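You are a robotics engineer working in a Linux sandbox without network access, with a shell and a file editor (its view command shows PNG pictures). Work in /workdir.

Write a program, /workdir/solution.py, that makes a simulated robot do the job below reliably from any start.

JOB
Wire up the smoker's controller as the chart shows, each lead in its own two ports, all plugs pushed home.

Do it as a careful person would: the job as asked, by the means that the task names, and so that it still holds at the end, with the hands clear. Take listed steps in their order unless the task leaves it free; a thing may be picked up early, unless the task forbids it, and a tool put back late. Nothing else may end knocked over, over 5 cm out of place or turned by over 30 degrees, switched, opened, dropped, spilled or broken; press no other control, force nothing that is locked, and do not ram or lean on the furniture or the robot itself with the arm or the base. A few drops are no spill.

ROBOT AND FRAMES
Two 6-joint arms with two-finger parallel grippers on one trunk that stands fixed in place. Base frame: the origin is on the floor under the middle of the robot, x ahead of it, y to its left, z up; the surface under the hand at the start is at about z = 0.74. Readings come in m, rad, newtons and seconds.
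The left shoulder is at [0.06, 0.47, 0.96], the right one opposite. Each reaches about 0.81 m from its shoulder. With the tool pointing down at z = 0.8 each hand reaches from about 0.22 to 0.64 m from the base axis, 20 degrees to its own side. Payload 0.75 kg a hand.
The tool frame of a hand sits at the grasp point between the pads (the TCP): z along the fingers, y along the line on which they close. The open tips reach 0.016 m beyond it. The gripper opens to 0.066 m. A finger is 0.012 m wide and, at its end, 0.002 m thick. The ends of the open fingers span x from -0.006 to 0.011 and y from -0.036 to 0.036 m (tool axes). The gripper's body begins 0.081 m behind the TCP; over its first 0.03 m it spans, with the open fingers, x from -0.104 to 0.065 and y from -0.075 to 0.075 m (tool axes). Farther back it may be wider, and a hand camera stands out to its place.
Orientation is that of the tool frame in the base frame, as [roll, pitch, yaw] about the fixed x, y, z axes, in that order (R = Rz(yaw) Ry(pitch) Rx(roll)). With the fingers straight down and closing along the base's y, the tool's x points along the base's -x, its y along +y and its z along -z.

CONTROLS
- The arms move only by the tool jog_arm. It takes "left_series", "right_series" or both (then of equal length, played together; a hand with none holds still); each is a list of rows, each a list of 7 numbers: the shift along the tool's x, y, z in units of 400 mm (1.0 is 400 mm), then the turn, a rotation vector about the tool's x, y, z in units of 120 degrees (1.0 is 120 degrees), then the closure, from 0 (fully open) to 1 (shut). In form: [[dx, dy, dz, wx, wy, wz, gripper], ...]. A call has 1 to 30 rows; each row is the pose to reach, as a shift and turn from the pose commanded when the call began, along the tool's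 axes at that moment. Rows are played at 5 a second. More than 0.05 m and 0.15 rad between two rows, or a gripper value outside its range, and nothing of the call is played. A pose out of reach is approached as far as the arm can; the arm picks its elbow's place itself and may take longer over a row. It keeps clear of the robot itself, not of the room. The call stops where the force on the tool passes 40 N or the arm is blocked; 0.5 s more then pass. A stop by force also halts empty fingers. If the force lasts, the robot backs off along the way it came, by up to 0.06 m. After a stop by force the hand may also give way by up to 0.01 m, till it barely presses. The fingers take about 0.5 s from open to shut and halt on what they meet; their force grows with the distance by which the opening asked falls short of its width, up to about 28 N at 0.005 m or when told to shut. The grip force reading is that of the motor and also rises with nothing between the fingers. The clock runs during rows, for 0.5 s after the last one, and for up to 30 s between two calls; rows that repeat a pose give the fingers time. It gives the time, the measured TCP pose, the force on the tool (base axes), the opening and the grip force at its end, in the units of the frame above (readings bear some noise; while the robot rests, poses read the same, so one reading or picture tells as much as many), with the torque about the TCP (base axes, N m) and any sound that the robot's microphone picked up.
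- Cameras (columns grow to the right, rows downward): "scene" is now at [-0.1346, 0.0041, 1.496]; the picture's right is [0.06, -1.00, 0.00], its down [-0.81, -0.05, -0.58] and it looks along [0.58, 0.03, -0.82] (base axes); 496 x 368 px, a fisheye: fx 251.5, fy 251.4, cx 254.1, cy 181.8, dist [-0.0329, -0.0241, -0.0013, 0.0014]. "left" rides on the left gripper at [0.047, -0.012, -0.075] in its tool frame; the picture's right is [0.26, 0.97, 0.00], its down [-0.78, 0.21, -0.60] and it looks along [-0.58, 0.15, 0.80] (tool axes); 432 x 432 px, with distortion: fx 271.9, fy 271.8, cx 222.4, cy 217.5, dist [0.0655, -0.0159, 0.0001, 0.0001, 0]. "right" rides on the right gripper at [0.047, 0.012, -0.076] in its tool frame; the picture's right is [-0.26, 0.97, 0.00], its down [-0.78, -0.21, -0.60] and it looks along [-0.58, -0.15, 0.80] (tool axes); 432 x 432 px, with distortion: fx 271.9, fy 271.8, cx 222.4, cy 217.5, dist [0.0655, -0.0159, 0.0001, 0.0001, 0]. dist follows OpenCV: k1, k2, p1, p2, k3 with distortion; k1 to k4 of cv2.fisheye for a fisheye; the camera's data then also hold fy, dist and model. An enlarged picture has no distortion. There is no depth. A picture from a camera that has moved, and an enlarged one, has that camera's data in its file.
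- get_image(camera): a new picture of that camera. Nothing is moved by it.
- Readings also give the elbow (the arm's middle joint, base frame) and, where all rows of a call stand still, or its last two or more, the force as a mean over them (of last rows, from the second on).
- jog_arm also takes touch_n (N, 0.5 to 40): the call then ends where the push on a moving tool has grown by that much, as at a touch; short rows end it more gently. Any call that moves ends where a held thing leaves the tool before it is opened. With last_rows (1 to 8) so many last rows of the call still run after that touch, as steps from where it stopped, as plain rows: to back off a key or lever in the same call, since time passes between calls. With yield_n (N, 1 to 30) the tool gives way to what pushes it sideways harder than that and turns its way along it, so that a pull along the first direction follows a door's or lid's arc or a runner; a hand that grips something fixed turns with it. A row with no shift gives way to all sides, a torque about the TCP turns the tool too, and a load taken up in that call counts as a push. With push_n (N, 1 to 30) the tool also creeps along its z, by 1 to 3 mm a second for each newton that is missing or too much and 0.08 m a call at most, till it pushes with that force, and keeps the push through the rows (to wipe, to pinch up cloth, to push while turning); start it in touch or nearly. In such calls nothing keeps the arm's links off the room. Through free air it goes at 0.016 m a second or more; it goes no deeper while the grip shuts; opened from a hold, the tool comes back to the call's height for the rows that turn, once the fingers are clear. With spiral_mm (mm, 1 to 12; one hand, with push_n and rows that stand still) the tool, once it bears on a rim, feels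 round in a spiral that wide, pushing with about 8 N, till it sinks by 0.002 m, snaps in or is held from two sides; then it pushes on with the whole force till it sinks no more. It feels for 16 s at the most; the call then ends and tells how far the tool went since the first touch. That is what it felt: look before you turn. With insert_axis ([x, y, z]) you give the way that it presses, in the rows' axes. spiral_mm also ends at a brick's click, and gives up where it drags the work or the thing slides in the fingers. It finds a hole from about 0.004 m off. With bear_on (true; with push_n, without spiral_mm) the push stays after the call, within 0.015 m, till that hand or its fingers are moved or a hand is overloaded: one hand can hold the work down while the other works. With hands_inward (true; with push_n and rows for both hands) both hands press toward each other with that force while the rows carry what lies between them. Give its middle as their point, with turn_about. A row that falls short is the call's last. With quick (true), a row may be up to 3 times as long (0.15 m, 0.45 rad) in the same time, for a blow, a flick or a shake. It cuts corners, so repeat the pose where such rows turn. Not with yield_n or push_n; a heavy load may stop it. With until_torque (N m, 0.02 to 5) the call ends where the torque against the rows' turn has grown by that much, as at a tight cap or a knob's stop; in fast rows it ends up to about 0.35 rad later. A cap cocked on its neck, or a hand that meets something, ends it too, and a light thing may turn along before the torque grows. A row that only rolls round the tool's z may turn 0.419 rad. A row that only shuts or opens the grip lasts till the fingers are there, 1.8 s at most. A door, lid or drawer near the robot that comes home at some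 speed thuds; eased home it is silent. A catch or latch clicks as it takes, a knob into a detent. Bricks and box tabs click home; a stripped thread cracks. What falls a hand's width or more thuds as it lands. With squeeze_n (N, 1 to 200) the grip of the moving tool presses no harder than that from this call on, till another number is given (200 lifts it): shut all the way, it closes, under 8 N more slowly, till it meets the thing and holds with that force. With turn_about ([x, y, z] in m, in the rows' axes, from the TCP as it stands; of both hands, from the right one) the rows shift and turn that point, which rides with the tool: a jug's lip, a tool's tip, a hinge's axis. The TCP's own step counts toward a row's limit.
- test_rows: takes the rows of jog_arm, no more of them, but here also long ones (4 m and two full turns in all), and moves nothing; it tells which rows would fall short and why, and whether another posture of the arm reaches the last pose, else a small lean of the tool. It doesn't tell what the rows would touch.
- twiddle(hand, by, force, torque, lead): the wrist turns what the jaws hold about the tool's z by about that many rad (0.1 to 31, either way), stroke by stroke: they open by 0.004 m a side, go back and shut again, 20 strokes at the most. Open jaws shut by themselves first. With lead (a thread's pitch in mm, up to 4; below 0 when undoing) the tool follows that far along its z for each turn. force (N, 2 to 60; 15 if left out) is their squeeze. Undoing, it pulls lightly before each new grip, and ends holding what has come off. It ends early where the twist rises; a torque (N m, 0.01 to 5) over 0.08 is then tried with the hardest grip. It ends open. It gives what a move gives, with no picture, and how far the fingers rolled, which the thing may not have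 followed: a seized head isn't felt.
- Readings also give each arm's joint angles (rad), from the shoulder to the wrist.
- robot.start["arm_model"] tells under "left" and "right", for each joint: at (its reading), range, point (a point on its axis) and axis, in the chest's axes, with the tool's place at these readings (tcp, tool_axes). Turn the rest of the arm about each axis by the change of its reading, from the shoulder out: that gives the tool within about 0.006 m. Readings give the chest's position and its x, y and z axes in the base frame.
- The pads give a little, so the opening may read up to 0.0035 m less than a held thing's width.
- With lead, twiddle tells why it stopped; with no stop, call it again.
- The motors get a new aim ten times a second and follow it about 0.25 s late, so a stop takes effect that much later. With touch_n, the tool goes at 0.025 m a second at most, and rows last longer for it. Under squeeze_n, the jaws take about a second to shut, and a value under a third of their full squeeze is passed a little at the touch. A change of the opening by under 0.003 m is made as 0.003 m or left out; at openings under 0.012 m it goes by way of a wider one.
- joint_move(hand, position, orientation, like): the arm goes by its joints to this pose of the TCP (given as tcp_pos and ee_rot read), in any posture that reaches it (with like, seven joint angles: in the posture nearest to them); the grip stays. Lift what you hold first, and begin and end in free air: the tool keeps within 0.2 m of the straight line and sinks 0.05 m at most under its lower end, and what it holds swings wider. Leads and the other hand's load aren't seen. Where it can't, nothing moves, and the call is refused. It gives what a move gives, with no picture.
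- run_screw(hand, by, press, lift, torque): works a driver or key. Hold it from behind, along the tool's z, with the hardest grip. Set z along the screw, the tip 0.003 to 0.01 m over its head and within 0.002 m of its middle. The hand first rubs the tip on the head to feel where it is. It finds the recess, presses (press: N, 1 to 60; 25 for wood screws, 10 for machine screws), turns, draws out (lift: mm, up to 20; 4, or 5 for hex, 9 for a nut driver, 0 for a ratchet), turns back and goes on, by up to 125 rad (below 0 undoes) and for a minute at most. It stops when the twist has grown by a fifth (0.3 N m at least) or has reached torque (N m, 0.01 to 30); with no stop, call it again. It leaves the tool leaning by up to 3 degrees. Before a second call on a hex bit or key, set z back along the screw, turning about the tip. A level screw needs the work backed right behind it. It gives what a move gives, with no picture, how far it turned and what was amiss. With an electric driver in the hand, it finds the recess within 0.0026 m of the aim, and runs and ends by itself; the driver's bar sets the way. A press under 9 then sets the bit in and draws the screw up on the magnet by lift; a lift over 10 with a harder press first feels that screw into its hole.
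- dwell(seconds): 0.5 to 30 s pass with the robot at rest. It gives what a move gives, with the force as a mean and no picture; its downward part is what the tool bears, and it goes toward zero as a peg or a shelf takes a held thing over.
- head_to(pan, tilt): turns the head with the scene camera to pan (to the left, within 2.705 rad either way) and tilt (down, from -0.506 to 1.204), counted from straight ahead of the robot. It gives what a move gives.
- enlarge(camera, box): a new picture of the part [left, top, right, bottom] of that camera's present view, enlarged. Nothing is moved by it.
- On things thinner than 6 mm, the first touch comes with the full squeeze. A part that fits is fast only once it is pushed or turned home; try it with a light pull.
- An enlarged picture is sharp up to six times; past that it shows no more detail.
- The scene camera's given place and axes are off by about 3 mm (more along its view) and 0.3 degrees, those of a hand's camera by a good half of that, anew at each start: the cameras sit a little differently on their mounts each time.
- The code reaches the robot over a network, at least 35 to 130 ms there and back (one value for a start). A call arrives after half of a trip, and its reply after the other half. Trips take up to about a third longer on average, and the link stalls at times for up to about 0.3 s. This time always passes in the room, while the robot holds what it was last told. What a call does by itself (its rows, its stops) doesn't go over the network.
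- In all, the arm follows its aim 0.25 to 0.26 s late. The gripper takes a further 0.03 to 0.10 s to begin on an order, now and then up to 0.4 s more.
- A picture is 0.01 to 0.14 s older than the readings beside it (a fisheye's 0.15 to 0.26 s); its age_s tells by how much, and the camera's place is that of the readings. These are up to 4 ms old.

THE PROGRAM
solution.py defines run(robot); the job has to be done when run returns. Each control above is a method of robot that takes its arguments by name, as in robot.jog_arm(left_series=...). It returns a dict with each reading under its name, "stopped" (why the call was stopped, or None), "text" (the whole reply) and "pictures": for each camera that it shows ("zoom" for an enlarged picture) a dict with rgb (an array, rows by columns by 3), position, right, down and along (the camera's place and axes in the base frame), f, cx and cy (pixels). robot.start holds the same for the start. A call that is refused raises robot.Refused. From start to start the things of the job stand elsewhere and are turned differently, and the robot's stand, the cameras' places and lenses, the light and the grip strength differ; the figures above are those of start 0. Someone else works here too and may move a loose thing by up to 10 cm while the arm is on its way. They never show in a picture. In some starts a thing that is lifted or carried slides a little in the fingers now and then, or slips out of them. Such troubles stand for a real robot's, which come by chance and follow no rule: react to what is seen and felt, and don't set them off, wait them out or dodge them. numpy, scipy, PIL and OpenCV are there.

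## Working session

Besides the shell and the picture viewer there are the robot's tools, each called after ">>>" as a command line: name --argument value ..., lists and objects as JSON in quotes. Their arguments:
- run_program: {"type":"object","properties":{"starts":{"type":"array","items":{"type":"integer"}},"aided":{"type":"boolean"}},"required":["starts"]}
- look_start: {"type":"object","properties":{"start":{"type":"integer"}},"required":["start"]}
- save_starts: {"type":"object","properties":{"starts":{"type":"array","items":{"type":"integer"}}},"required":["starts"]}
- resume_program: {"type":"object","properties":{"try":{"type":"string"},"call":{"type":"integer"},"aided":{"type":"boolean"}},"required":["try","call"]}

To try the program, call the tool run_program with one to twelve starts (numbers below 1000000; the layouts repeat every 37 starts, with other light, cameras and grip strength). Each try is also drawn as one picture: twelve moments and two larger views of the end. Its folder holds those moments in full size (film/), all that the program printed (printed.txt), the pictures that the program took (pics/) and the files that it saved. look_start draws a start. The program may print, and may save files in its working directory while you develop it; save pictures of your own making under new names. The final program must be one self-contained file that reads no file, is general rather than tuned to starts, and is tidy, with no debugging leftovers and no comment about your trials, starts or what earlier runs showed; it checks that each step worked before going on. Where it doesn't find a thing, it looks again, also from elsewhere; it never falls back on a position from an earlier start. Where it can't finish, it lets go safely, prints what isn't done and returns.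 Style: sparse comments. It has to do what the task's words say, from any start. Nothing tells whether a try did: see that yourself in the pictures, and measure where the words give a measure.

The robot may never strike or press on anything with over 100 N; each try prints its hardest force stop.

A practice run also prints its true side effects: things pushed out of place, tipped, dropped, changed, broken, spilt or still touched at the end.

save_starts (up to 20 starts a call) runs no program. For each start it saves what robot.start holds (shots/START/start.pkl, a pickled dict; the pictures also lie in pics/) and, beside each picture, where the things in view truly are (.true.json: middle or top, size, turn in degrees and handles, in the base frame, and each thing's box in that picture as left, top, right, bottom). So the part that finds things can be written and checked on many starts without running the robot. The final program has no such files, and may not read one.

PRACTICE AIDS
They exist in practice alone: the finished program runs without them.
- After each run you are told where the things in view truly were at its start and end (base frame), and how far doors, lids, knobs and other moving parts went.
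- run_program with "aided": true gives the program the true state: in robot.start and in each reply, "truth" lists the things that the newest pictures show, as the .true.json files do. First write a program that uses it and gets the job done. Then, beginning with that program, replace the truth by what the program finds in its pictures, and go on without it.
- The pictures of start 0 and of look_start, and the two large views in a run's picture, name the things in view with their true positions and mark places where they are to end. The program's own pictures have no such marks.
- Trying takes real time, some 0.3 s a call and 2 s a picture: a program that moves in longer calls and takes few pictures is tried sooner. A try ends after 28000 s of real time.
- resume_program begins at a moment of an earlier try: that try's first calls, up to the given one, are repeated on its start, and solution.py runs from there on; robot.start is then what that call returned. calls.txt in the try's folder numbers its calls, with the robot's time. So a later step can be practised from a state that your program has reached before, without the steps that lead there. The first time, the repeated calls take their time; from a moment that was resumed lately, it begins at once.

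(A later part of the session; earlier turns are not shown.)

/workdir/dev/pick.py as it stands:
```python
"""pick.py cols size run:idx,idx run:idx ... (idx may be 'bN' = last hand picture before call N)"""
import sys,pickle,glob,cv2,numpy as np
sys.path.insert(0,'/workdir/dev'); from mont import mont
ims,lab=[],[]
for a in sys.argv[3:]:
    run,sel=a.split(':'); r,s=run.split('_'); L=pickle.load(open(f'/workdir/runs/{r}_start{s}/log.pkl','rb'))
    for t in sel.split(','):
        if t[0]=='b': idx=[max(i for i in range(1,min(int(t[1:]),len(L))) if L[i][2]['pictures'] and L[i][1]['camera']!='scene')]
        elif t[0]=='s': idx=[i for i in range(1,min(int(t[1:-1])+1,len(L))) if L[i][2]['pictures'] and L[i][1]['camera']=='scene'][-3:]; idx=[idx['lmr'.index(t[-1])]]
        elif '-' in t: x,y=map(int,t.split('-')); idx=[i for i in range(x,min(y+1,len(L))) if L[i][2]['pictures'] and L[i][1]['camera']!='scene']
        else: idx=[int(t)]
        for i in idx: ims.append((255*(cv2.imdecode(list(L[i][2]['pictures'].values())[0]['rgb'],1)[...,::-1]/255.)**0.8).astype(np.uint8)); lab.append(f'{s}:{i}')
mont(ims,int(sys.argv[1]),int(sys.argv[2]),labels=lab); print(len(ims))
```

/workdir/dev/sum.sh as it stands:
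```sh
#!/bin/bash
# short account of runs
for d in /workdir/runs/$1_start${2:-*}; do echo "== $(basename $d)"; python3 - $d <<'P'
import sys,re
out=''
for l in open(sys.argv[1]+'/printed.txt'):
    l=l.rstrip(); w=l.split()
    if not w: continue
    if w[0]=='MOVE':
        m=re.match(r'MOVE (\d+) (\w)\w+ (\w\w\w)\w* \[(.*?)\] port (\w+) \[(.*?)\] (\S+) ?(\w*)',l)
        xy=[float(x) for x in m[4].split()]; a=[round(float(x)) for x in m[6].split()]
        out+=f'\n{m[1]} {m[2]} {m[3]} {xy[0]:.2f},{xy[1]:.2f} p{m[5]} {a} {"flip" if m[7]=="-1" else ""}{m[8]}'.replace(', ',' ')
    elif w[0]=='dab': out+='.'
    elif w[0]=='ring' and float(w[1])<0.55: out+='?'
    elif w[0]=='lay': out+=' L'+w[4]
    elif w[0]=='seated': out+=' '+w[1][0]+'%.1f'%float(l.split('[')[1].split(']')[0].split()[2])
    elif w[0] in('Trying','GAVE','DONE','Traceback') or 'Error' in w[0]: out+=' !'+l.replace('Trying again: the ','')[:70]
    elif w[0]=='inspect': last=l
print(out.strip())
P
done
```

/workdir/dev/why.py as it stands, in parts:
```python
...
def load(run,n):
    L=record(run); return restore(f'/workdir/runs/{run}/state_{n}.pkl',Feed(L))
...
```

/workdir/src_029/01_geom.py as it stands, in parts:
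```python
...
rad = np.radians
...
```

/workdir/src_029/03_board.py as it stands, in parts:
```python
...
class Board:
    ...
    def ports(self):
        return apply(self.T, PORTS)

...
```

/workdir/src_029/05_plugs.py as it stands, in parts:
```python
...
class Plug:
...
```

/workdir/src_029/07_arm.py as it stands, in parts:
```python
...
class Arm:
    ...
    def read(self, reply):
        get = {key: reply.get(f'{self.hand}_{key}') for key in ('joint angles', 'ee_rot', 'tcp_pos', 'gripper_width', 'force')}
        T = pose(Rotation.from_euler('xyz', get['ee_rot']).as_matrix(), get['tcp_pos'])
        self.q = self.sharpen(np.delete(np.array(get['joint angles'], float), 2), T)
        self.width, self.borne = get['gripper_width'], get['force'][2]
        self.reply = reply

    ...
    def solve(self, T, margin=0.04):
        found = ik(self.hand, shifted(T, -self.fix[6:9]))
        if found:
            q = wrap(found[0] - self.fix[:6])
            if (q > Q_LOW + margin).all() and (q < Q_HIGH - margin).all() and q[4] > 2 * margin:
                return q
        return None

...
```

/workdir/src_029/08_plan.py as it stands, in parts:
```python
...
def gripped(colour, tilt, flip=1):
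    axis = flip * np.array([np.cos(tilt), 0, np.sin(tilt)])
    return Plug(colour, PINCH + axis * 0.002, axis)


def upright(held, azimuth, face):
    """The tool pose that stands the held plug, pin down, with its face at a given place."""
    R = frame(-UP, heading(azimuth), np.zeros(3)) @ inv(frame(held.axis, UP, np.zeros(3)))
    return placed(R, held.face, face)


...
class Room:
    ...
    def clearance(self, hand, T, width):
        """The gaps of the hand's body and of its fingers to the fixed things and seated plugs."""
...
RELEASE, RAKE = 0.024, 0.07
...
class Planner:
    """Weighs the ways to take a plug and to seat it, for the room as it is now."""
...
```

View /workdir/pics/m.png

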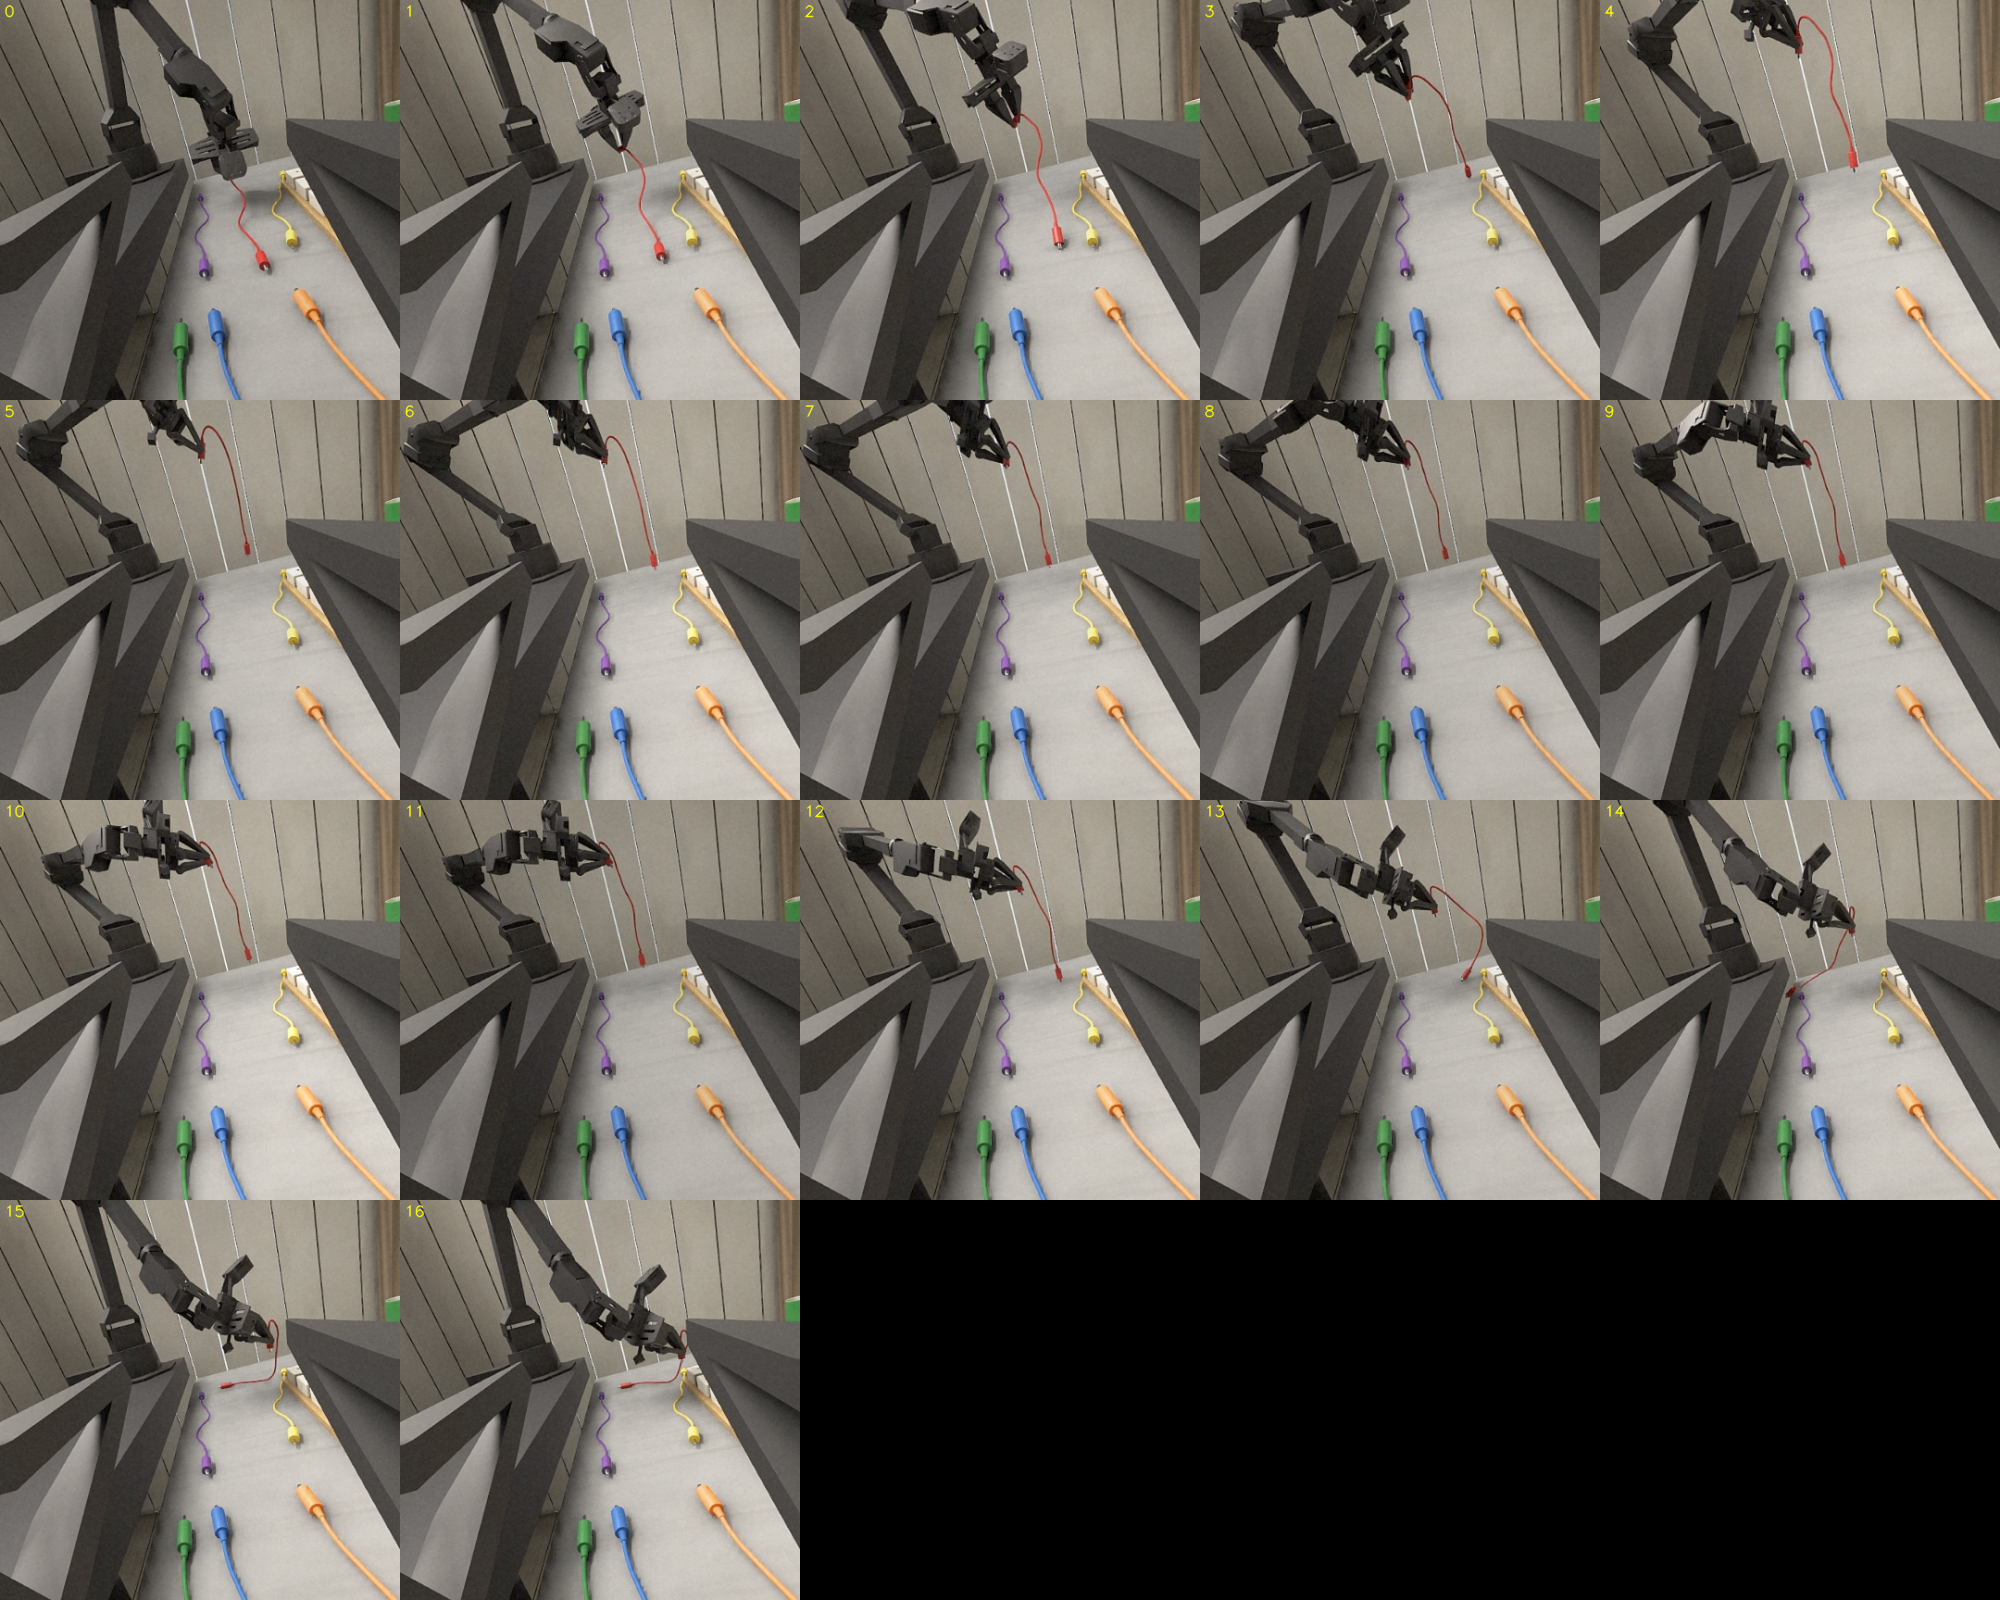

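```bash
cd /workdir; cat > dev/stats2.py <<'E'
import sys,re,glob,numpy as np
def parse(d):
    ev=[];front=None
    for l in open(d+'/printed.txt'):
        w=l.split()
        if not w: continue
        if front is None and "{'" in l: front=[float(x) for x in l.split(']')[0].strip('[ ').split()]
        if w[0]=='survey':
            ev.append(('S',{t[:3]:[[float(x) for x in p.split('/')] for p in t.split(':')[1].split(',')] for t in w[1:]}))
        elif w[0]=='MOVE':
            m=re.match(r'MOVE (\d+) (\w)\w+ (\w\w\w)\w* \[(.*?)\] port (\w+) \[(.*?)\] (\S+) ?(\w*)',l)
            ev.append(('M',dict(n=int(m[1]),hand=m[2],c=m[3],xy=[float(x) for x in m[4].split()],port=m[5],a=[round(float(x)) for x in m[6].split()],flip=m[7],tag=m[8],info='')))
        elif w[0] in('lay','set','bring','Trying') and ev and ev[-1][0]=='M': ev[-1][1]['info']+=l.strip()[:70]+';'
    return front,ev
if __name__=='__main__':
  for d in sorted(sum([glob.glob(f'/workdir/runs/{r}_start*') for r in sys.argv[2:]],[])):
    front,ev=parse(d)
    if not front: continue
    for a,m,b in zip(ev,ev[1:],ev[2:]):
        if a[0]+m[0]+b[0]!='SMS': continue
        m=m[1]; name=d.split('/')[-1].replace('start','')
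        if sys.argv[1]=='shift' and 'set down' in m['info']:
            n=len([p for p in a[1].get(m['c'],[]) if p[3]>0.6])
            v=[[float(x) for x in t.split()] for t in re.findall(r'\[(.*?)\]',m['info'])]
            src=min(a[1][m['c']],key=lambda p:abs(p[0]-m['xy'][0])+abs(p[1]-m['xy'][1]))
            print(name,m['n'],m['hand'],m['c'],n,'tilt',m['a'][0],m['flip'],f"from {src[0]-front[0]:.2f},{src[1]:.2f},{src[2]:.0f} to {v[0][0]-front[0]:.2f},{v[0][1]:.2f},{np.degrees(np.arctan2(v[1][1],v[1][0])) if len(v)>1 else 0:.0f} ->",[f'{p[0]-front[0]:.2f},{p[1]:.2f},{p[2]:.0f}' for p in b[1].get(m['c'],[])])
        if sys.argv[1]=='kick':
            for c in a[1]:
                if c==m['c']: continue
                for p in a[1][c]:
                    if p[3]<0.7: continue
                    qs=[q for q in b[1].get(c,[]) if np.cos(np.radians(q[2]-p[2]))>-0.3]
                    q=min(qs,key=lambda q:np.hypot(q[0]-p[0],q[1]-p[1]),default=None)
                    if q is None or np.hypot(q[0]-p[0],q[1]-p[1])>0.02:
                        print(name,m['n'],m['hand'],m['c'],'p'+m['port'],m['a'][2:],m['info'][:18],'|',c,f'{p[0]-front[0]:.2f},{p[1]:.2f} ->',q and f'{q[0]-p[0]:.2f},{q[1]-p[1]:.2f}')
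E
python3 dev/stats2.py shift 021 022 023 025 030 | cut -c1-150
```

```text
021_1 99 r gre 1 tilt 0 1 from -0.09,-0.31,180 to -0.23,-0.28,-180 -> ['-0.22,-0.28,162']
021_10 243 l pur 1 tilt 0 1 from -0.10,0.04,-168 to -0.22,0.12,-180 -> ['-0.18,0.11,150']
021_10 331 r yel 1 tilt 0 1 from -0.08,-0.21,-156 to -0.21,0.02,170 -> ['-0.20,0.01,156']
021_3 548 l pur 1 tilt 0 1 from -0.01,0.40,84 to -0.22,0.12,-180 -> ['-0.22,0.12,-162']
021_4 322 r yel 1 tilt 0 -1 from -0.08,-0.05,156 to -0.18,-0.08,-150 -> ['-0.18,-0.09,-168']
021_6 366 l pur 1 tilt 0 1 from -0.07,0.26,156 to -0.20,-0.04,-150 -> ['-0.06,-0.00,-108']
021_6 390 l pur 1 tilt 20 1 from -0.06,-0.00,-108 to -0.23,0.03,-170 -> ['-0.16,0.05,-162']
022_38 259 r yel 1 tilt -20 1 from -0.05,-0.15,156 to -0.20,-0.11,-160 -> ['-0.20,-0.11,-174']
022_41 317 r yel 1 tilt 0 -1 from -0.08,-0.06,150 to -0.20,-0.05,-160 -> ['-0.19,-0.05,-174']
022_43 410 l pur 1 tilt 0 1 from -0.06,0.15,-144 to -0.17,0.22,139 -> ['-0.16,0.21,168']
022_44 255 r yel 1 tilt 0 1 from -0.07,-0.18,174 to -0.18,-0.18,-149 -> ['-0.18,-0.19,-162']
022_44 357 l ora 1 tilt 0 1 from -0.07,0.13,-168 to -0.16,0.14,140 -> ['-0.15,0.15,162']
022_44 455 r pur 1 tilt 0 1 from -0.13,-0.10,-162 to -0.17,-0.07,-140 -> ['-0.17,-0.07,-150']
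022_45 239 l ora 1 tilt 0 1 from -0.09,0.20,174 to -0.18,-0.01,-151 -> ['-0.18,-0.01,-144']
022_45 407 r yel 1 tilt 0 -1 from -0.07,-0.07,150 to -0.16,-0.12,-140 -> ['-0.15,-0.12,-162']
022_46 415 l pur 1 tilt 0 1 from -0.09,0.20,156 to -0.23,0.12,-180 -> ['-0.19,0.12,-174']
022_47 256 l pur 1 tilt 0 1 from -0.13,0.07,162 to -0.23,0.12,-179 -> ['-0.23,0.12,168']
022_47 347 r yel 1 tilt 0 1 from -0.08,-0.16,180 to -0.21,0.02,169 -> ['-0.19,0.01,144']
022_48 433 r ora 2 tilt 0 1 from -0.16,-0.40,-144 to -0.19,-0.05,-89 -> ['-0.19,-0.06,-96', '-0.17,0.27,78']
023_74 341 r gre 1 tilt 0 -1 from -0.06,-0.23,174 to -0.21,-0.09,171 -> ['-0.19,-0.11,150']
023_74 529 r yel 1 tilt 0 -1 from -0.05,-0.15,174 to -0.20,-0.10,-159 -> ['-0.18,-0.11,180']
023_75 273 r yel 1 tilt -20 1 from -0.05,-0.20,-156 to -0.20,-0.10,-161 -> ['-0.20,-0.11,-174']
023_76 430 r ora 2 tilt 0 1 from 0.01,-0.46,-78 to -0.13,-0.05,-91 -> ['-0.20,0.22,156', '-0.12,-0.06,-120']
023_78 318 r yel 1 tilt -20 1 from -0.06,-0.07,180 to -0.20,-0.06,-160 -> ['-0.19,-0.06,-174']
023_78 497 l ora 1 tilt 0 1 from -0.08,0.19,-162 to -0.21,0.09,180 -> ['-0.16,0.11,-150']
023_79 188 l ora 1 tilt -20 1 from -0.05,0.13,-150 to -0.20,0.12,159 -> ['-0.18,0.12,-174']
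023_79 290 l pur 1 tilt 0 1 from -0.07,0.23,168 to -0.22,0.11,180 -> ['-0.18,0.11,-168']
023_80 269 l pur 1 tilt 0 1 from -0.06,0.16,-150 to -0.17,0.21,138 -> ['-0.17,0.21,156']
023_80 361 r blu 1 tilt 0 -1 from -0.05,-0.21,174 to -0.13,-0.31,-130 -> ['-0.12,-0.31,-102']
023_81 347 l ora 1 tilt 0 1 from -0.08,0.17,174 to -0.13,0.17,130 -> ['-0.13,0.18,156']
023_81 442 r pur 1 tilt 0 -1 from -0.08,-0.06,174 to -0.17,-0.07,-140 -> ['-0.18,-0.07,-162']
023_82 97 l ora 1 tilt 0 1 from -0.08,0.23,180 to -0.18,0.21,151 -> ['-0.17,0.21,156']
023_82 484 r yel 1 tilt 0 -1 from -0.05,-0.09,174 to -0.16,-0.12,-140 -> ['-0.15,-0.12,-156']
023_83 176 l red 1 tilt 0 1 from -0.06,0.10,-126 to -0.17,0.12,-141 -> ['-0.17,0.12,-150']
023_85 293 r gre 1 tilt 20 1 from -0.16,-0.28,180 to -0.23,-0.38,-179 -> ['-0.19,-0.37,-144']
023_85 645 r ora 2 tilt 0 1 from -0.13,-0.43,-132 to -0.16,-0.05,-90 -> ['-0.17,0.27,90', '-0.16,-0.06,-96']
025_13 253 l ora 1 tilt 0 1 from -0.06,0.22,-156 to -0.18,-0.02,-149 -> ['-0.15,0.01,-132']
025_13 358 r yel 1 tilt 0 1 from -0.07,-0.09,156 to -0.16,-0.12,-139 -> ['-0.16,-0.12,-162']
025_13 643 l pur 1 tilt 0 1 from -0.09,0.43,108 to -0.17,0.02,-140 -> ['-0.16,0.04,-126']
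025_15 447 l pur 1 tilt 0 1 from -0.10,0.21,174 to -0.22,0.11,180 -> ['-0.19,0.12,-174']
025_16 101 r gre 1 tilt 0 1 from -0.10,-0.38,-168 to -0.15,-0.50,-130 -> ['-0.14,-0.49,-144']
025_17 347 r yel 2 tilt 0 1 from -0.22,-0.06,-108 to -0.10,-0.30,-78 -> ['-0.19,-0.06,36', '-0.10,-0.31,-42']
025_17 443 l pur 2 tilt 0 1 from -0.20,0.30,84 to -0.16,0.05,90 -> ['-0.16,0.06,96', '-0.18,-0.28,-90']
025_17 506 r pur 1 tilt 0 1 from -0.12,-0.22,156 to -0.22,-0.15,-170 -> ['-0.20,-0.14,150']
025_18 460 r ora 2 tilt 0 1 from -0.08,-0.36,-96 to -0.13,-0.05,-89 -> ['-0.11,0.27,78', '-0.12,-0.05,-102']
025_19 322 r yel 1 tilt 0 -1 from -0.07,-0.18,-174 to -0.18,-0.14,-150 -> ['-0.18,-0.15,-162']
025_21 558 r yel 1 tilt 0 1 from -0.11,-0.25,-126 to -0.20,-0.10,-159 -> ['-0.21,-0.10,174']
025_22 211 r ora 2 tilt 0 1 from -0.01,-0.59,-78 to -0.16,-0.10,-90 -> ['-0.15,0.22,84', '-0.15,-0.10,-96']
025_22 468 l red 1 tilt 20 1 from -0.19,0.30,174 to -0.17,0.31,140 -> ['-0.17,0.32,156']
025_22 527 l yel 2 tilt 0 1 from -0.05,0.25,72 to -0.16,0.05,89 -> ['-0.21,-0.26,-78', '-0.15,0.06,96']
025_23 440 r ora 2 tilt 0 1 from 0.02,-0.46,-78 to -0.10,-0.05,-90 -> ['-0.21,0.26,114', '-0.10,-0.05,-90']
030_49 111 r gre 1 tilt 0 1 from -0.09,-0.17,174 to -0.22,-0.22,-180 -> ['-0.21,-0.22,-168']
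030_50 310 l yel 1 tilt 0 1 from -0.00,0.44,78 to -0.10,0.05,89 -> ['-0.08,-0.20,-36']
030_50 382 r yel 1 tilt 0 1 from -0.13,-0.27,-168 to -0.18,-0.30,-141 -> ['-0.17,-0.30,-174']
030_53 192 r gre 1 tilt -20 1 from -0.09,-0.38,-162 to -0.15,-0.50,-130 -> ['-0.13,-0.49,-144']
030_54 278 r ora 2 tilt 0 1 from -0.13,-0.40,-90 to -0.16,-0.05,-90 -> ['-0.16,0.28,84', '-0.15,-0.05,-102']
030_54 374 l pur 2 tilt 0 1 from -0.15,0.34,84 to -0.13,0.05,90 -> ['-0.13,0.05,60', '-0.04,-0.03,72']
030_54 437 r pur 1 tilt 0 1 from -0.08,-0.25,168 to -0.22,-0.14,-170 -> ['-0.21,-0.14,168']
030_54 496 r yel 2 tilt 0 1 from -0.22,-0.05,-108 to -0.10,-0.30,-77 -> ['-0.12,-0.29,-12']
030_55 388 r yel 1 tilt 0 1 from -0.10,-0.17,168 to -0.22,-0.13,-168 -> ['-0.21,-0.14,168']
030_55 592 r ora 2 tilt 0 1 from -0.07,-0.36,-84 to -0.13,-0.05,-90 -> ['-0.06,0.26,66', '-0.12,-0.05,-102']
030_55 659 l ora 1 tilt 0 1 from -0.10,0.23,156 to -0.23,0.30,179 -> ['-0.21,0.29,156']
030_56 149 r gre 1 tilt -20 1 from -0.10,-0.11,156 to -0.17,-0.13,140 -> ['-0.17,-0.13,156']
030_56 382 r yel 1 tilt 0 1 from -0.09,-0.18,180 to -0.20,-0.10,-160 -> ['-0.19,-0.11,-174']
030_56 477 l pur 1 tilt 0 1 from -0.06,0.31,174 to -0.22,0.12,-180 -> ['-0.20,0.14,-156']
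030_56 534 r ora 2 tilt 0 1 from -0.05,-0.03,90 to -0.13,-0.05,-89 -> []
030_57 244 l pur 1 tilt 0 -1 from -0.06,0.06,-174 to -0.14,0.30,127 -> ['-0.10,0.25,84']
030_57 510 r red 1 tilt 0 1 from -0.25,-0.04,-90 to -0.10,-0.05,-90 -> ['-0.09,0.28,84', '-0.09,-0.05,-102']
030_59 205 r ora 2 tilt 0 1 from -0.01,-0.59,-78 to -0.16,-0.10,-90 -> ['-0.15,-0.10,-102', '-0.15,0.22,78']
030_59 456 l red 1 tilt 20 1 from -0.19,0.31,168 to -0.17,0.32,139 -> ['-0.17,0.32,156']
030_59 524 l red 1 tilt 20 1 from -0.17,0.32,168 to -0.22,0.25,159 -> ['-0.22,0.26,174']
030_59 594 l red 1 tilt 20 1 from -0.22,0.25,180 to -0.24,0.17,180 -> ['-0.23,0.18,-162']
030_59 663 l red 1 tilt 20 1 from -0.23,0.17,-156 to -0.23,0.09,-160 -> ['-0.22,0.10,-150']
030_59 733 l red 1 tilt 0 1 from -0.22,0.10,-144 to -0.19,0.02,-139 -> ['-0.17,0.04,-132']
030_60 349 r ora 2 tilt 0 1 from 0.02,-0.47,-78 to -0.10,-0.05,-90 -> ['-0.17,0.27,108', '-0.09,-0.05,-96']
```

```bash
cd /workdir; python3 dev/stats2.py kick 021 022 023 025 030 | cut -c1-150; cat runs/0{21,22,23,25,30}_start*/printed.txt | grep -c "^ lay"
```

```text
021_1 517 l red p0 [50, -10] lay None 30 20 0.1 | pur -0.15,0.41 -> -0.06,0.01
021_10 205 l pur p2 [-50, 10] lay 45 30 0 0.17 4 | yel -0.18,0.32 -> 0.03,-0.03
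021_10 205 l pur p2 [-50, 10] lay 45 30 0 0.17 4 | yel -0.11,-0.01 -> 0.01,-0.04
021_10 402 r gre p4 [-10, 50] lay None 45 0 0.17 | blu -0.17,-0.04 -> -0.04,-0.10
021_10 402 r gre p4 [-10, 50] lay None 45 0 0.17 | blu -0.18,-0.37 -> -0.00,-0.09
021_3 63 r gre p4 [-40, 20] lay 45 45 0 0.17 3 | ora -0.09,-0.35 -> None
021_3 386 r ora p6 [20, -30] lay None 30 0 0.17 | pur -0.04,-0.10 -> -0.05,-0.04
021_3 386 r ora p6 [20, -30] lay None 30 0 0.17 | pur -0.10,0.23 -> 0.01,-0.04
021_4 212 r gre p4 [-40, 20] lay None 30 -20 0. | ora -0.11,-0.11 -> 0.00,-0.06
021_4 212 r gre p4 [-40, 20] lay None 30 -20 0. | ora 0.00,-0.43 -> 0.01,-0.05
021_6 413 l ora p1 [40, -20] lay None 45 20 0.1 | pur -0.16,0.05 -> -0.02,-0.01
022_39 274 r blu p5 [-20, 40] lay 45 30 0 0.17 3 | ora -0.09,-0.12 -> -0.05,-0.05
022_39 274 r blu p5 [-20, 40] lay 45 30 0 0.17 3 | ora 0.00,-0.44 -> 0.00,-0.02
022_40 289 r ora p6 [20, -30] lay None 45 0 0.17 | pur -0.04,-0.10 -> -0.04,-0.01
022_41 131 l red p0 [10, -50] lay 45 30 0 0.17 3 | yel -0.06,0.40 -> -0.02,0.02
022_41 205 r gre p4 [-40, 20] lay 45 30 0 0.17 3 | ora -0.11,-0.12 -> -0.02,-0.03
022_42 351 l pur p2 [30, -30] lay 45 30 0 0.17 3 | yel -0.10,0.30 -> -0.14,-0.04
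022_42 351 l pur p2 [30, -30] lay 45 30 0 0.17 3 | yel -0.04,-0.03 -> -0.00,0.02
022_44 137 l red p0 [10, -50] lay 45 30 0 0.17 3 | pur -0.20,0.38 -> None
022_46 552 r blu p5 [-20, 40] lay 45 30 0 0.17 4 | ora -0.05,-0.43 -> 0.00,-0.02
022_46 552 r blu p5 [-20, 40] lay 45 30 0 0.17 4 | ora -0.04,-0.10 -> -0.02,-0.02
022_47 218 l pur p2 [-50, 10] lay 45 30 0 0.17 4 | yel -0.17,0.32 -> 0.03,-0.05
022_47 218 l pur p2 [-50, 10] lay 45 30 0 0.17 4 | yel -0.11,-0.01 -> 0.01,-0.05
022_47 434 r gre p4 [-10, 50] lay None 45 0 0.17 | blu -0.18,-0.04 -> -0.05,-0.10
022_47 434 r gre p4 [-10, 50] lay None 45 0 0.17 | blu -0.18,-0.37 -> -0.00,-0.09
022_48 169 r gre p11 [0, 0] bring 0.13 0.5 34; | ora -0.13,-0.43 -> -0.02,0.03
023_74 306 r gre p11 [-10, 50] lay 45 30 0 0.17 3 | blu -0.18,-0.06 -> 0.01,-0.11
023_74 306 r gre p11 [-10, 50] lay 45 30 0 0.17 3 | blu -0.18,-0.40 -> 0.08,-0.10
023_76 286 r blu p5 [-20, 40] lay 45 30 0 0.17 3 | ora -0.09,-0.12 -> -0.06,-0.06
023_77 353 r ora p6 [20, -30] lay None 30 0 0.17 | pur -0.04,-0.09 -> -0.03,-0.01
023_78 211 r gre p4 [-40, 20] lay None 30 -20 0. | ora -0.11,-0.12 -> -0.03,-0.01
023_78 211 r gre p4 [-40, 20] lay None 30 -20 0. | ora 0.00,-0.44 -> -0.03,-0.01
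023_79 247 l pur p2 [30, -30] lay 45 30 0 0.17 3 | yel -0.10,0.29 -> 0.03,0.02
023_83 176 l red pNone [0, 0] set down 0.5346 [0 | yel -0.08,0.06 -> -0.03,0.00
023_83 233 l pur p2 [30, -30] lay None 30 0 0.17 | yel -0.10,0.06 -> 0.02,-0.02
023_84 131 l red p0 [20, -40] lay 45 30 0 0.17 3 | yel -0.17,0.32 -> -0.01,0.03
023_84 131 l red p0 [20, -40] lay 45 30 0 0.17 3 | yel -0.11,-0.01 -> 0.04,0.05
023_84 131 l red p0 [20, -40] lay 45 30 0 0.17 3 | pur -0.12,0.35 -> -0.03,0.00
023_84 200 l pur p2 [30, -20] lay None 30 20 0.1 | yel -0.18,0.35 -> 0.01,-0.05
023_84 200 l pur p2 [30, -20] lay None 30 20 0.1 | yel -0.08,0.03 -> 0.02,-0.05
023_84 355 r gre p4 [-10, 50] lay None 45 0 0.17 | blu -0.17,-0.04 -> -0.03,-0.08
023_84 355 r gre p4 [-10, 50] lay None 45 0 0.17 | blu -0.18,-0.37 -> -0.01,-0.07
025_17 139 l red p0 [40, -10] lay None 30 20 0.1 | pur -0.16,0.33 -> -0.03,-0.00
025_17 347 r yel pNone [0, 0] set down 0.4701 [  | pur -0.18,0.33 -> -0.01,-0.03
025_17 347 r yel pNone [0, 0] set down 0.4701 [  | pur -0.17,0.00 -> 0.00,-0.03
025_22 492 l red p7 [-30, 0] bring 0.13 0.5 30; | yel -0.07,0.25 -> 0.02,0.00
025_23 284 l red p0 [10, -50] lay 45 30 0 0.17 3 | pur -0.21,0.41 -> None
030_50 63 l red p0 [20, -40] lay 45 30 0 0.17 3 | pur -0.21,0.08 -> None
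030_50 63 l red p0 [20, -40] lay 45 30 0 0.17 3 | pur -0.23,0.42 -> None
030_52 379 l red p7 [-10, 0] bring 0.13 0.5 30; | pur -0.07,0.11 -> 0.00,-0.02
030_52 379 l red p7 [-10, 0] bring 0.13 0.5 30; | pur -0.17,0.43 -> 0.01,-0.03
030_59 524 l red pNone [0, 0] set down 4.3 [0.34 | yel -0.09,-0.08 -> 0.00,-0.03
030_59 524 l red pNone [0, 0] set down 4.3 [0.34 | yel -0.08,0.26 -> -0.01,-0.04
030_59 594 l red pNone [0, 0] set down 4.3 [0.32 | yel -0.09,-0.11 -> -0.00,-0.04
030_59 594 l red pNone [0, 0] set down 4.3 [0.32 | yel -0.09,0.22 -> -0.02,-0.05
030_60 277 l red p0 [10, -50] lay 45 30 0 0.17 3 | pur -0.19,0.07 -> None
030_60 277 l red p0 [10, -50] lay 45 30 0 0.17 3 | pur -0.21,0.41 -> None
323
```

```bash
cd /workdir; dev/sum.sh 030 59; grep -A7 "MOVE 4[0-9][0-9] left red" runs/030_start59/printed.txt | grep -E "MOVE|in hand|Trying"; cat runs/0{23,25,30}_start*/printed.txt | grep "^Trying" | sed -E 's/(red|orange|yellow|green|blue|purple)/C/; s/(left|right)/H/' | cut -c1-90 | sort | uniq -c | sort -rn
```

```text
== 030_start59
60 r gre 0.47,-0.67 p4 [40 0 50 -10]  L0.17. T-0.4
96 r gre 0.34,-0.26 p11 [40 0 0 0] . T-0.7
133 r blu 0.40,-0.21 p5 [40 0 -20 40]  L0.17. T0.2
171 r blu 0.39,-0.63 p10 [40 0 0 0] . T-0.4
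205 r ora 0.55,-0.59 pNone [0 0 0 0] 
229 l ora 0.41,0.22 p1 [40 0 -60 0]  L0.17. T-0.2
268 r ora 0.33,0.06 p6 [40 0 10 0] . T-0.4
303 l pur 0.36,0.35 p2 [40 0 -20 40]  L0.17. T0.0
339 r pur 0.42,-0.16 p9 [24 30 0 0] . T-0.0
374 l red 0.44,0.30 p0 [40 0 20 -40]  L0.17. T-0.1
410 l red 0.37,0.31 p7 [24 0 -30 0]  !red plug sits badly in the fingers.
433 l red 0.38,0.31 p7 [24 15 -30 0]  !red plug sits badly in the fingers.
456 l red 0.37,0.31 pNone [20 -15 0 0] 
478 l red 0.39,0.32 p7 [24 0 -30 0]  !red plug sits badly in the fingers.
501 l red 0.39,0.32 p7 [24 15 -30 0]  !red plug sits badly in the fingers.
524 l red 0.39,0.32 pNone [20 -15 0 0] 
547 l red 0.35,0.26 p7 [24 0 -30 0]  !red plug sits badly in the fingers.
571 l red 0.35,0.26 p7 [24 15 -30 0]  !red plug sits badly in the fingers.
594 l red 0.35,0.25 pNone [20 -15 0 0] 
617 l red 0.33,0.18 p7 [24 0 -30 0]  !red plug sits badly in the fingers.
640 l red 0.33,0.17 p7 [24 15 -30 0]  !red plug sits badly in the fingers.
663 l red 0.33,0.17 pNone [20 -15 0 0] 
686 l red 0.34,0.10 p7 [24 0 -30 0]  !red plug sits badly in the fingers.
710 l red 0.34,0.10 p7 [24 15 -30 0]  !red plug sits badly in the fingers.
733 l red 0.34,0.10 pNone [0 -15 0 0] 
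755 l red 0.39,0.04 p7 [24 0 -30 0] . T-0.3
791 r yel 0.47,-0.15 p3 [24 15 -40 20]  L0.17.. T-0.7
834 r yel 0.36,-0.38 p8 [40 0 0 0] . T-0.4 !DONE
MOVE 410 left red [0.3745 0.312 ] port 7 [ 24.  0. -30.  0.] 1 
 in hand 1 0.6562 [ 5.5 0. 11. ] [ 0.2 23.4] 0.0137
Trying again: the red plug sits badly in the fingers.
MOVE 433 left red [0.3755 0.311 ] port 7 [ 24. 15. -30.  0.] 1 
 in hand 7 0.5875 [ 6.4 -0.2 10.1] [ 0.9 23.5] 0.0137
Trying again: the red plug sits badly in the fingers.
MOVE 456 left red [0.3735 0.307 ] port None [ 20. -15.  0.  0.] 1 
 in hand 1 0.6687 [ 5.  0. 10.2] [ 0.9 23.4] 0.0137
MOVE 478 left red [0.3935 0.32 ] port 7 [ 24.  0. -30.  0.] 1 
 in hand 1 0.6375 [ 5.5 -0. 10.6] [ 0. 23.6] 0.0137
Trying again: the red plug sits badly in the fingers.
     14 Trying again: the C plug sits badly in the fingers.
      6 Trying again: the C plug lies otherwise than it seemed.
      6 Trying again: no way was found to carry the C plug.
      4 Trying again: the H arm stopped in row 1 (right hand): the force on the tool passed its li
      2 Trying again: the fingers did not shut on the C plug alone.
      2 Trying again: the H arm does not reach there.
      2 Trying again: the C plug has moved.
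      1 Trying again: the H wrist would have to swing round.
      1 Trying again: the H arm stopped in row 8 (right hand): the force on the tool passed its li
      1 Trying again: the H arm stopped in row 8 (left hand): the force on the tool passed its lim
      1 Trying again: the H arm stopped in row 4 (right hand): the held thing left the tool; the c
      1 Trying again: the H arm stopped in row 2 (left hand): the force on the tool passed its lim
      1 Trying again: the C plug is not seen in its port.
      1 Trying again: the C plug is not in plain view where it was.
      1 Trying again: the C plug does not enter its port.
```

```bash
cd /workdir; ls runs/030_start59 | grep state | tr '\n' ' '; cat > dev/w4.py <<'E'
exec(open('/workdir/dev/why.py').read().split("if __name__")[0])
import glob
n=sorted(int(f.split('_')[-1][:-4]) for f in glob.glob('/workdir/runs/030_start59/state_*'))
job=load('030_start59',[k for k in n if k<410][-1]); P=Planner(job); print(job.room.seated, job.board.ports[7])
for arm in P.arms:
  for name,held in (('24',gripped(None,rad(24))),('32',gripped(None,rad(32))),('40',gripped(None,rad(40))),('real',Plug(None,[.0055,0,.011],[np.cos(rad(23.4)),0,np.sin(rad(23.4))]))):
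    print(arm.hand,name,end=' ')
    for az in range(-60,61,10):
        T=upright(held,rad(az),job.board.ports[7]); q=arm.solve(T,0.07); b,f=job.room.clearance(arm.hand,T,RELEASE)
        print('   --     ' if q is None else f'{az}:{q[2]:.2f}/{b*1000:.0f}/{f*1000:.1f}',end=' ')
    print()
E
python3 dev/w4.py
```

```text
state_128.pkl state_166.pkl state_200.pkl state_224.pkl state_262.pkl state_297.pkl state_333.pkl state_368.pkl state_404.pkl state_427.pkl state_450.pkl state_472.pkl state_495.pkl state_518.pkl state_541.pkl state_565.pkl state_57.pkl state_588.pkl state_611.pkl state_634.pkl state_657.pkl state_680.pkl state_704.pkl state_727.pkl state_749.pkl state_785.pkl state_828.pkl state_861.pkl state_92.pkl {4: 'green', 11: 'green', 5: 'blue', 10: 'blue', 1: 'orange', 6: 'orange', 2: 'purple', 9: 'purple', 0: 'red'} [ 0.5763 -0.0863  0.8007]
left 24 -60:0.89/13/-1.6    --      -40:0.93/20/-3.2 -30:0.84/30/1.1    --         --         --         --         --         --         --         --         --      
left 32 -60:0.77/19/-1.6 -50:0.83/29/-6.6 -40:0.81/31/-1.8    --         --         --         --         --         --         --         --         --         --      
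left 40    --         --         --         --         --         --         --         --         --         --         --         --         --      
left real -60:0.89/13/-1.4    --      -40:0.93/20/-2.4    --         --         --         --         --         --         --         --         --         --      
right 24    --         --         --         --      -20:0.96/46/4.8 -10:1.20/57/8.0 0:1.38/57/9.2 10:1.51/57/9.2 20:1.60/52/9.2 30:1.65/36/9.2    --      50:1.63/9/8.2 60:1.56/2/-2.1 
right 32    --         --         --         --      -20:0.94/51/4.5 -10:1.17/66/7.8 0:1.34/72/8.8 10:1.46/70/8.8 20:1.54/54/8.8 30:1.59/38/8.8 40:1.60/23/8.8 50:1.57/16/8.1 60:1.51/13/-2.2 
right 40    --         --         --         --      -20:0.90/56/4.6 -10:1.11/70/7.6 0:1.27/78/8.6 10:1.38/70/8.6 20:1.46/56/8.6 30:1.51/41/8.6    --      50:1.49/26/8.6 60:1.43/26/4.1 
right real    --         --         --         --      -20:0.96/46/4.6 -10:1.20/57/7.8 0:1.38/57/9.7 10:1.51/57/10.5 20:1.60/52/10.6 30:1.65/36/10.5    --      50:1.63/8/8.0 60:1.56/2/-2.8 
```

```bash
cd /workdir; grep -E "^(Trying|Leaving|The )" runs/030_start*/printed.txt | grep -v "start59" | cut -c10-170; dev/sum.sh 030 56 | tail -22
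```

```text
start52/printed.txt:Trying again: the red plug is not seen in its port.
start52/printed.txt:The red plug has come out of its port.
start53/printed.txt:Trying again: the right arm does not reach there.
start53/printed.txt:Trying again: the green plug lies otherwise than it seemed.
start55/printed.txt:Trying again: the green plug sits badly in the fingers.
start56/printed.txt:Trying again: the fingers did not shut on the green plug alone.
start56/printed.txt:Trying again: the fingers did not shut on the green plug alone.
start56/printed.txt:Trying again: the right arm stopped in row 4 (right hand): the held thing left the tool; the commanded pose is now the measured one.
start56/printed.txt:Trying again: the right arm stopped in row 8 (right hand): the force on the tool passed its limit at 40 N (the readings are from after the st
start56/printed.txt:Trying again: the left arm stopped in row 8 (left hand): the force on the tool passed its limit at 40 N (the readings are from after the stop
96 r gre 0.40,-0.11 p11 [24 -15 0 0]  !fingers did not shut on the green plug alone.
115 r gre 0.40,-0.11 pNone [0 0 0 0]  !fingers did not shut on the green plug alone.
132 r gre 0.40,-0.11 pNone [20 15 0 0] flip !right arm stopped in row 4 (right hand): the held thing left the tool;
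149 r gre 0.40,-0.11 pNone [-20 0 0 0] 
169 r gre 0.33,-0.13 p11 [32 -15 0 0] . T-0.3
204 r blu 0.31,-0.43 p5 [40 0 -20 40]  L0.17. T-0.5
241 r blu 0.37,-0.41 p10 [32 0 0 0] . T-0.2
276 l red 0.38,0.44 p0 [40 0 20 -40]  L0.17. T-0.4
313 l red 0.32,0.32 p7 [40 0 0 0] . T-0.5
347 l yel 0.42,0.02 p8 [32 0 -20 40]  L0.17. T-0.7
382 r yel 0.42,-0.18 pNone [0 0 0 0] 
405 r yel 0.31,-0.11 p3 [32 0 0 0] . T-0.1
441 l pur 0.33,0.23 p2 [40 0 30 -30]  L0.17. T-0.7
477 l pur 0.44,0.31 pNone [0 0 0 0] 
500 l pur 0.31,0.14 p9 [32 0 -20 0] . T-0.0
534 r ora 0.46,-0.03 pNone [0 0 0 0] ROLL
558 l red 0.51,0.27 p0 [40 0 0 0] UNPLUG. T0.1
622 r ora 0.51,-0.72 pNone [0 0 0 0] 
666 r ora 0.22,-0.16 pNone [0 0 0 0]  !right arm stopped in row 8 (right hand): the force on the tool passed 
710 l ora 0.22,0.02 pNone [0 0 0 0]  !left arm stopped in row 8 (left hand): the force on the tool passed it
754 r ora 0.52,-0.69 pNone [0 0 0 0] 
798 r ora 0.51,-0.72 pNone [0 0 0 0]  !GAVE UP no way was found to take what is left
```

```bash
cd /workdir; grep -n -B14 -A8 "not seen in its port" runs/030_start52/printed.txt | cut -c1-200; dev/sum.sh 030 52 | tail -9
```

```text
142- in hand 7 0.425 [ 4.6 0.1 11.3] [ 3.4 18.1] 0.0138
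143- dab [ 2.5 -0.5] [ 0.9 -1.8 -2.9]
144-  push 7 [0.8 1.1 4.6] [ 7.5 -10.  10.9] 
145-  push 11 [0.8 0.9 4.4] [ 2.8 -4.9 19.9] 
146-  push 15 [0.9 1. 4.3] [-2.5 5. 26.6] 
147- in hand 7 0.4 [ 4.2 0.2 11.4] [ 3.1 17.7] 0.0138
148-  push 12 [1.3 0.3 4.7] [ 6.2 -4. 19.8] 
149-  push 16 [1.4 0.5 4.7] [ 2.6 1.9 25.4] 
150-  push 20 [0.7 0.4 3.2] [ 7.2 -8.1 25.8] 
151-  push 24 [-2.8 0.6 -6.8] [ 4.6 -1.3 30.9] 
152- in hand 7 0.45 [-2.7 0.9 12.4] [ 2. 19.6] 0.0138
153- stands 0.3312 [13.6 5.  1.9]
154-  push 11 [ -2.3  2.3 -12.7] [ 4.2 -4.3 10.2] 
155- stands 0. [13.5 5.2 1.9]
156:Trying again: the red plug is not seen in its port.
157-MARK 330 t 451
158-The red plug has come out of its port.
159-inspect 0:0.77/-0.0 11:0.82/-0.0 10:0.81/-1.2 7:0.00/0.0 4:0.82/-0.2 5:0.79/0.0
160-survey ora0:0.394/-0.470/-96/0.91,0.435/-0.139/78/0.90 yel1:0.425/0.340/90/0.91,0.412/0.007/-90/0.91 pur0:0.436/0.110/-72/0.91,0.335/0.429/108/0.90
161-options red:-8.5 ora:1.3 yel:4.9 pur:3.6
162-MOVE 336 left red [0.5026 0.2706] port 0 [ 40.  0. -40. 20.] 1 UNPLUG
163- stands 0.8187 [-2.6 -1.4 -0.3]
164- stands 0.75 [-2.1 -1.4 -0.4]
246 l red 0.39,0.24 p7 [24 30 -10 0] ..... !red plug is not seen in its port.
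336 l red 0.50,0.27 p0 [40 0 -40 20] UNPLUG L0.17. T0.4
379 l red 0.38,0.21 p7 [32 0 -10 0] . T-0.7
413 r ora 0.39,-0.47 p6 [40 0 20 -20]  L0.17. T-0.2
448 l ora 0.35,0.18 p1 [24 0 0 0] . T-0.2
485 l pur 0.34,0.40 p2 [40 0 30 -30]  L0.17.. T-0.7
530 l pur 0.35,0.26 p9 [24 -15 -30 0] . T-0.2
567 l yel 0.42,0.34 p8 [40 -15 -20 40]  L0.17. T-0.3
605 r yel 0.39,-0.23 p3 [32 30 0 0] . T-0.2 !DONE
```

```bash
cd /workdir; grep -n -A42 "MOVE 246" runs/030_start52/printed.txt | cut -c1-120; python3 dev/pick.py 6 300 030_52:246-330
```

```text
111:MOVE 246 left red [0.3855 0.241 ] port 7 [ 24. 30. -10.  0.] 1 
112- sight 2 0.7625 [0.3803 0.2388 0.752 ] [-0.8491 -0.1772 -0.4975]
113- sight 3 0.7937 [0.3804 0.2384 0.7533] [-0.8287 -0.1656 -0.5347]
114- sight 3 0.8 [0.3802 0.2383 0.7538] [-0.8253 -0.1618 -0.541 ]
115- down [24. 0. 0.] 0.034 [-0.3383 -0.1258 -1.1118] [-10.1  7.3  3.2]
116- in hand 7 0.5062 [ 5.4 -0. 11.4] [ 3.1 18.6] 0.0136
117- bring 0.13 0.5 24
118- in hand 7 0.4437 [ 5.3 0.1 11.6] [ 2.9 18.5] 0.0136
119- ring 0.9173 [-0.6718 -0.8873 0.8701]
120- ring 0.9199 [ 0.4775 -1.0904 0.8197]
121- in hand 7 0.4562 [ 5.2 0.2 11.8] [ 3. 19.3] 0.0136
122- dab [0. 0.] [ 0.0937 -1.2585 0.0177]
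123-  push 7 [-0.2 -0.5 7.2] [ 5.5 -7.5 10.8] 
124-  push 11 [ 0.1 -0.5 7.1] [ 3.7 -5.5 17.7] 
125- dab [ 3. -0.5] [ 4.4 0.3 -2.9]
126-  push 7 [1.4 0.8 4.8] [ 4.4 -2.6 11.9] 
127-  push 11 [1.4 0.9 4.7] [-2.9 5.3 20.5] 
128-  push 15 [1.4 0.9 4.6] [-1.1 3.9 24.6] 
129- in hand 7 0.4188 [ 5.1 0.3 12.1] [ 2.2 17. ] 0.0138
130-  push 12 [0. 0.9 6.5] [-4.7 7.8 22.4] 
131- in hand 7 0.4188 [ 4.9 0.2 12.1] [ 2.7 19.3] 0.0138
132- ring 0.8868 [ 1.1345 -1.1158 0.4271]
133- in hand 7 0.4875 [ 4.8 0. 11. ] [ 3.7 24.6] 0.0138
134- dab [ 3. -1.] [ 3.9 -2.8 0.2]
135-  push 7 [-0.2 -1.7 7.6] [ 5.9 -6.6 10.2] 
136-  push 11 [-0.2 -1.7 7.5] [-2.1 5.4 18.8] 
137- dab [ 2.5 -0.5] [ 4.2 -0.6 -2.6]
138-  push 7 [2.6 1.3 5.6] [ 5.2 -1.4 12.7] 
139-  push 11 [3.2 0.8 4.8] [-6.9 8.4 20.7] 
140-  push 15 [4.1 0.9 3.5] [-5.8 8.1 25. ] 
141- ring 0.8945 [ 2.1 -0.9 0.2]
142- in hand 7 0.425 [ 4.6 0.1 11.3] [ 3.4 18.1] 0.0138
143- dab [ 2.5 -0.5] [ 0.9 -1.8 -2.9]
144-  push 7 [0.8 1.1 4.6] [ 7.5 -10.  10.9] 
145-  push 11 [0.8 0.9 4.4] [ 2.8 -4.9 19.9] 
146-  push 15 [0.9 1. 4.3] [-2.5 5. 26.6] 
147- in hand 7 0.4 [ 4.2 0.2 11.4] [ 3.1 17.7] 0.0138
148-  push 12 [1.3 0.3 4.7] [ 6.2 -4. 19.8] 
149-  push 16 [1.4 0.5 4.7] [ 2.6 1.9 25.4] 
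150-  push 20 [0.7 0.4 3.2] [ 7.2 -8.1 25.8] 
151-  push 24 [-2.8 0.6 -6.8] [ 4.6 -1.3 30.9] 
152- in hand 7 0.45 [-2.7 0.9 12.4] [ 2. 19.6] 0.0138
153- stands 0.3312 [13.6 5.  1.9]
18
```

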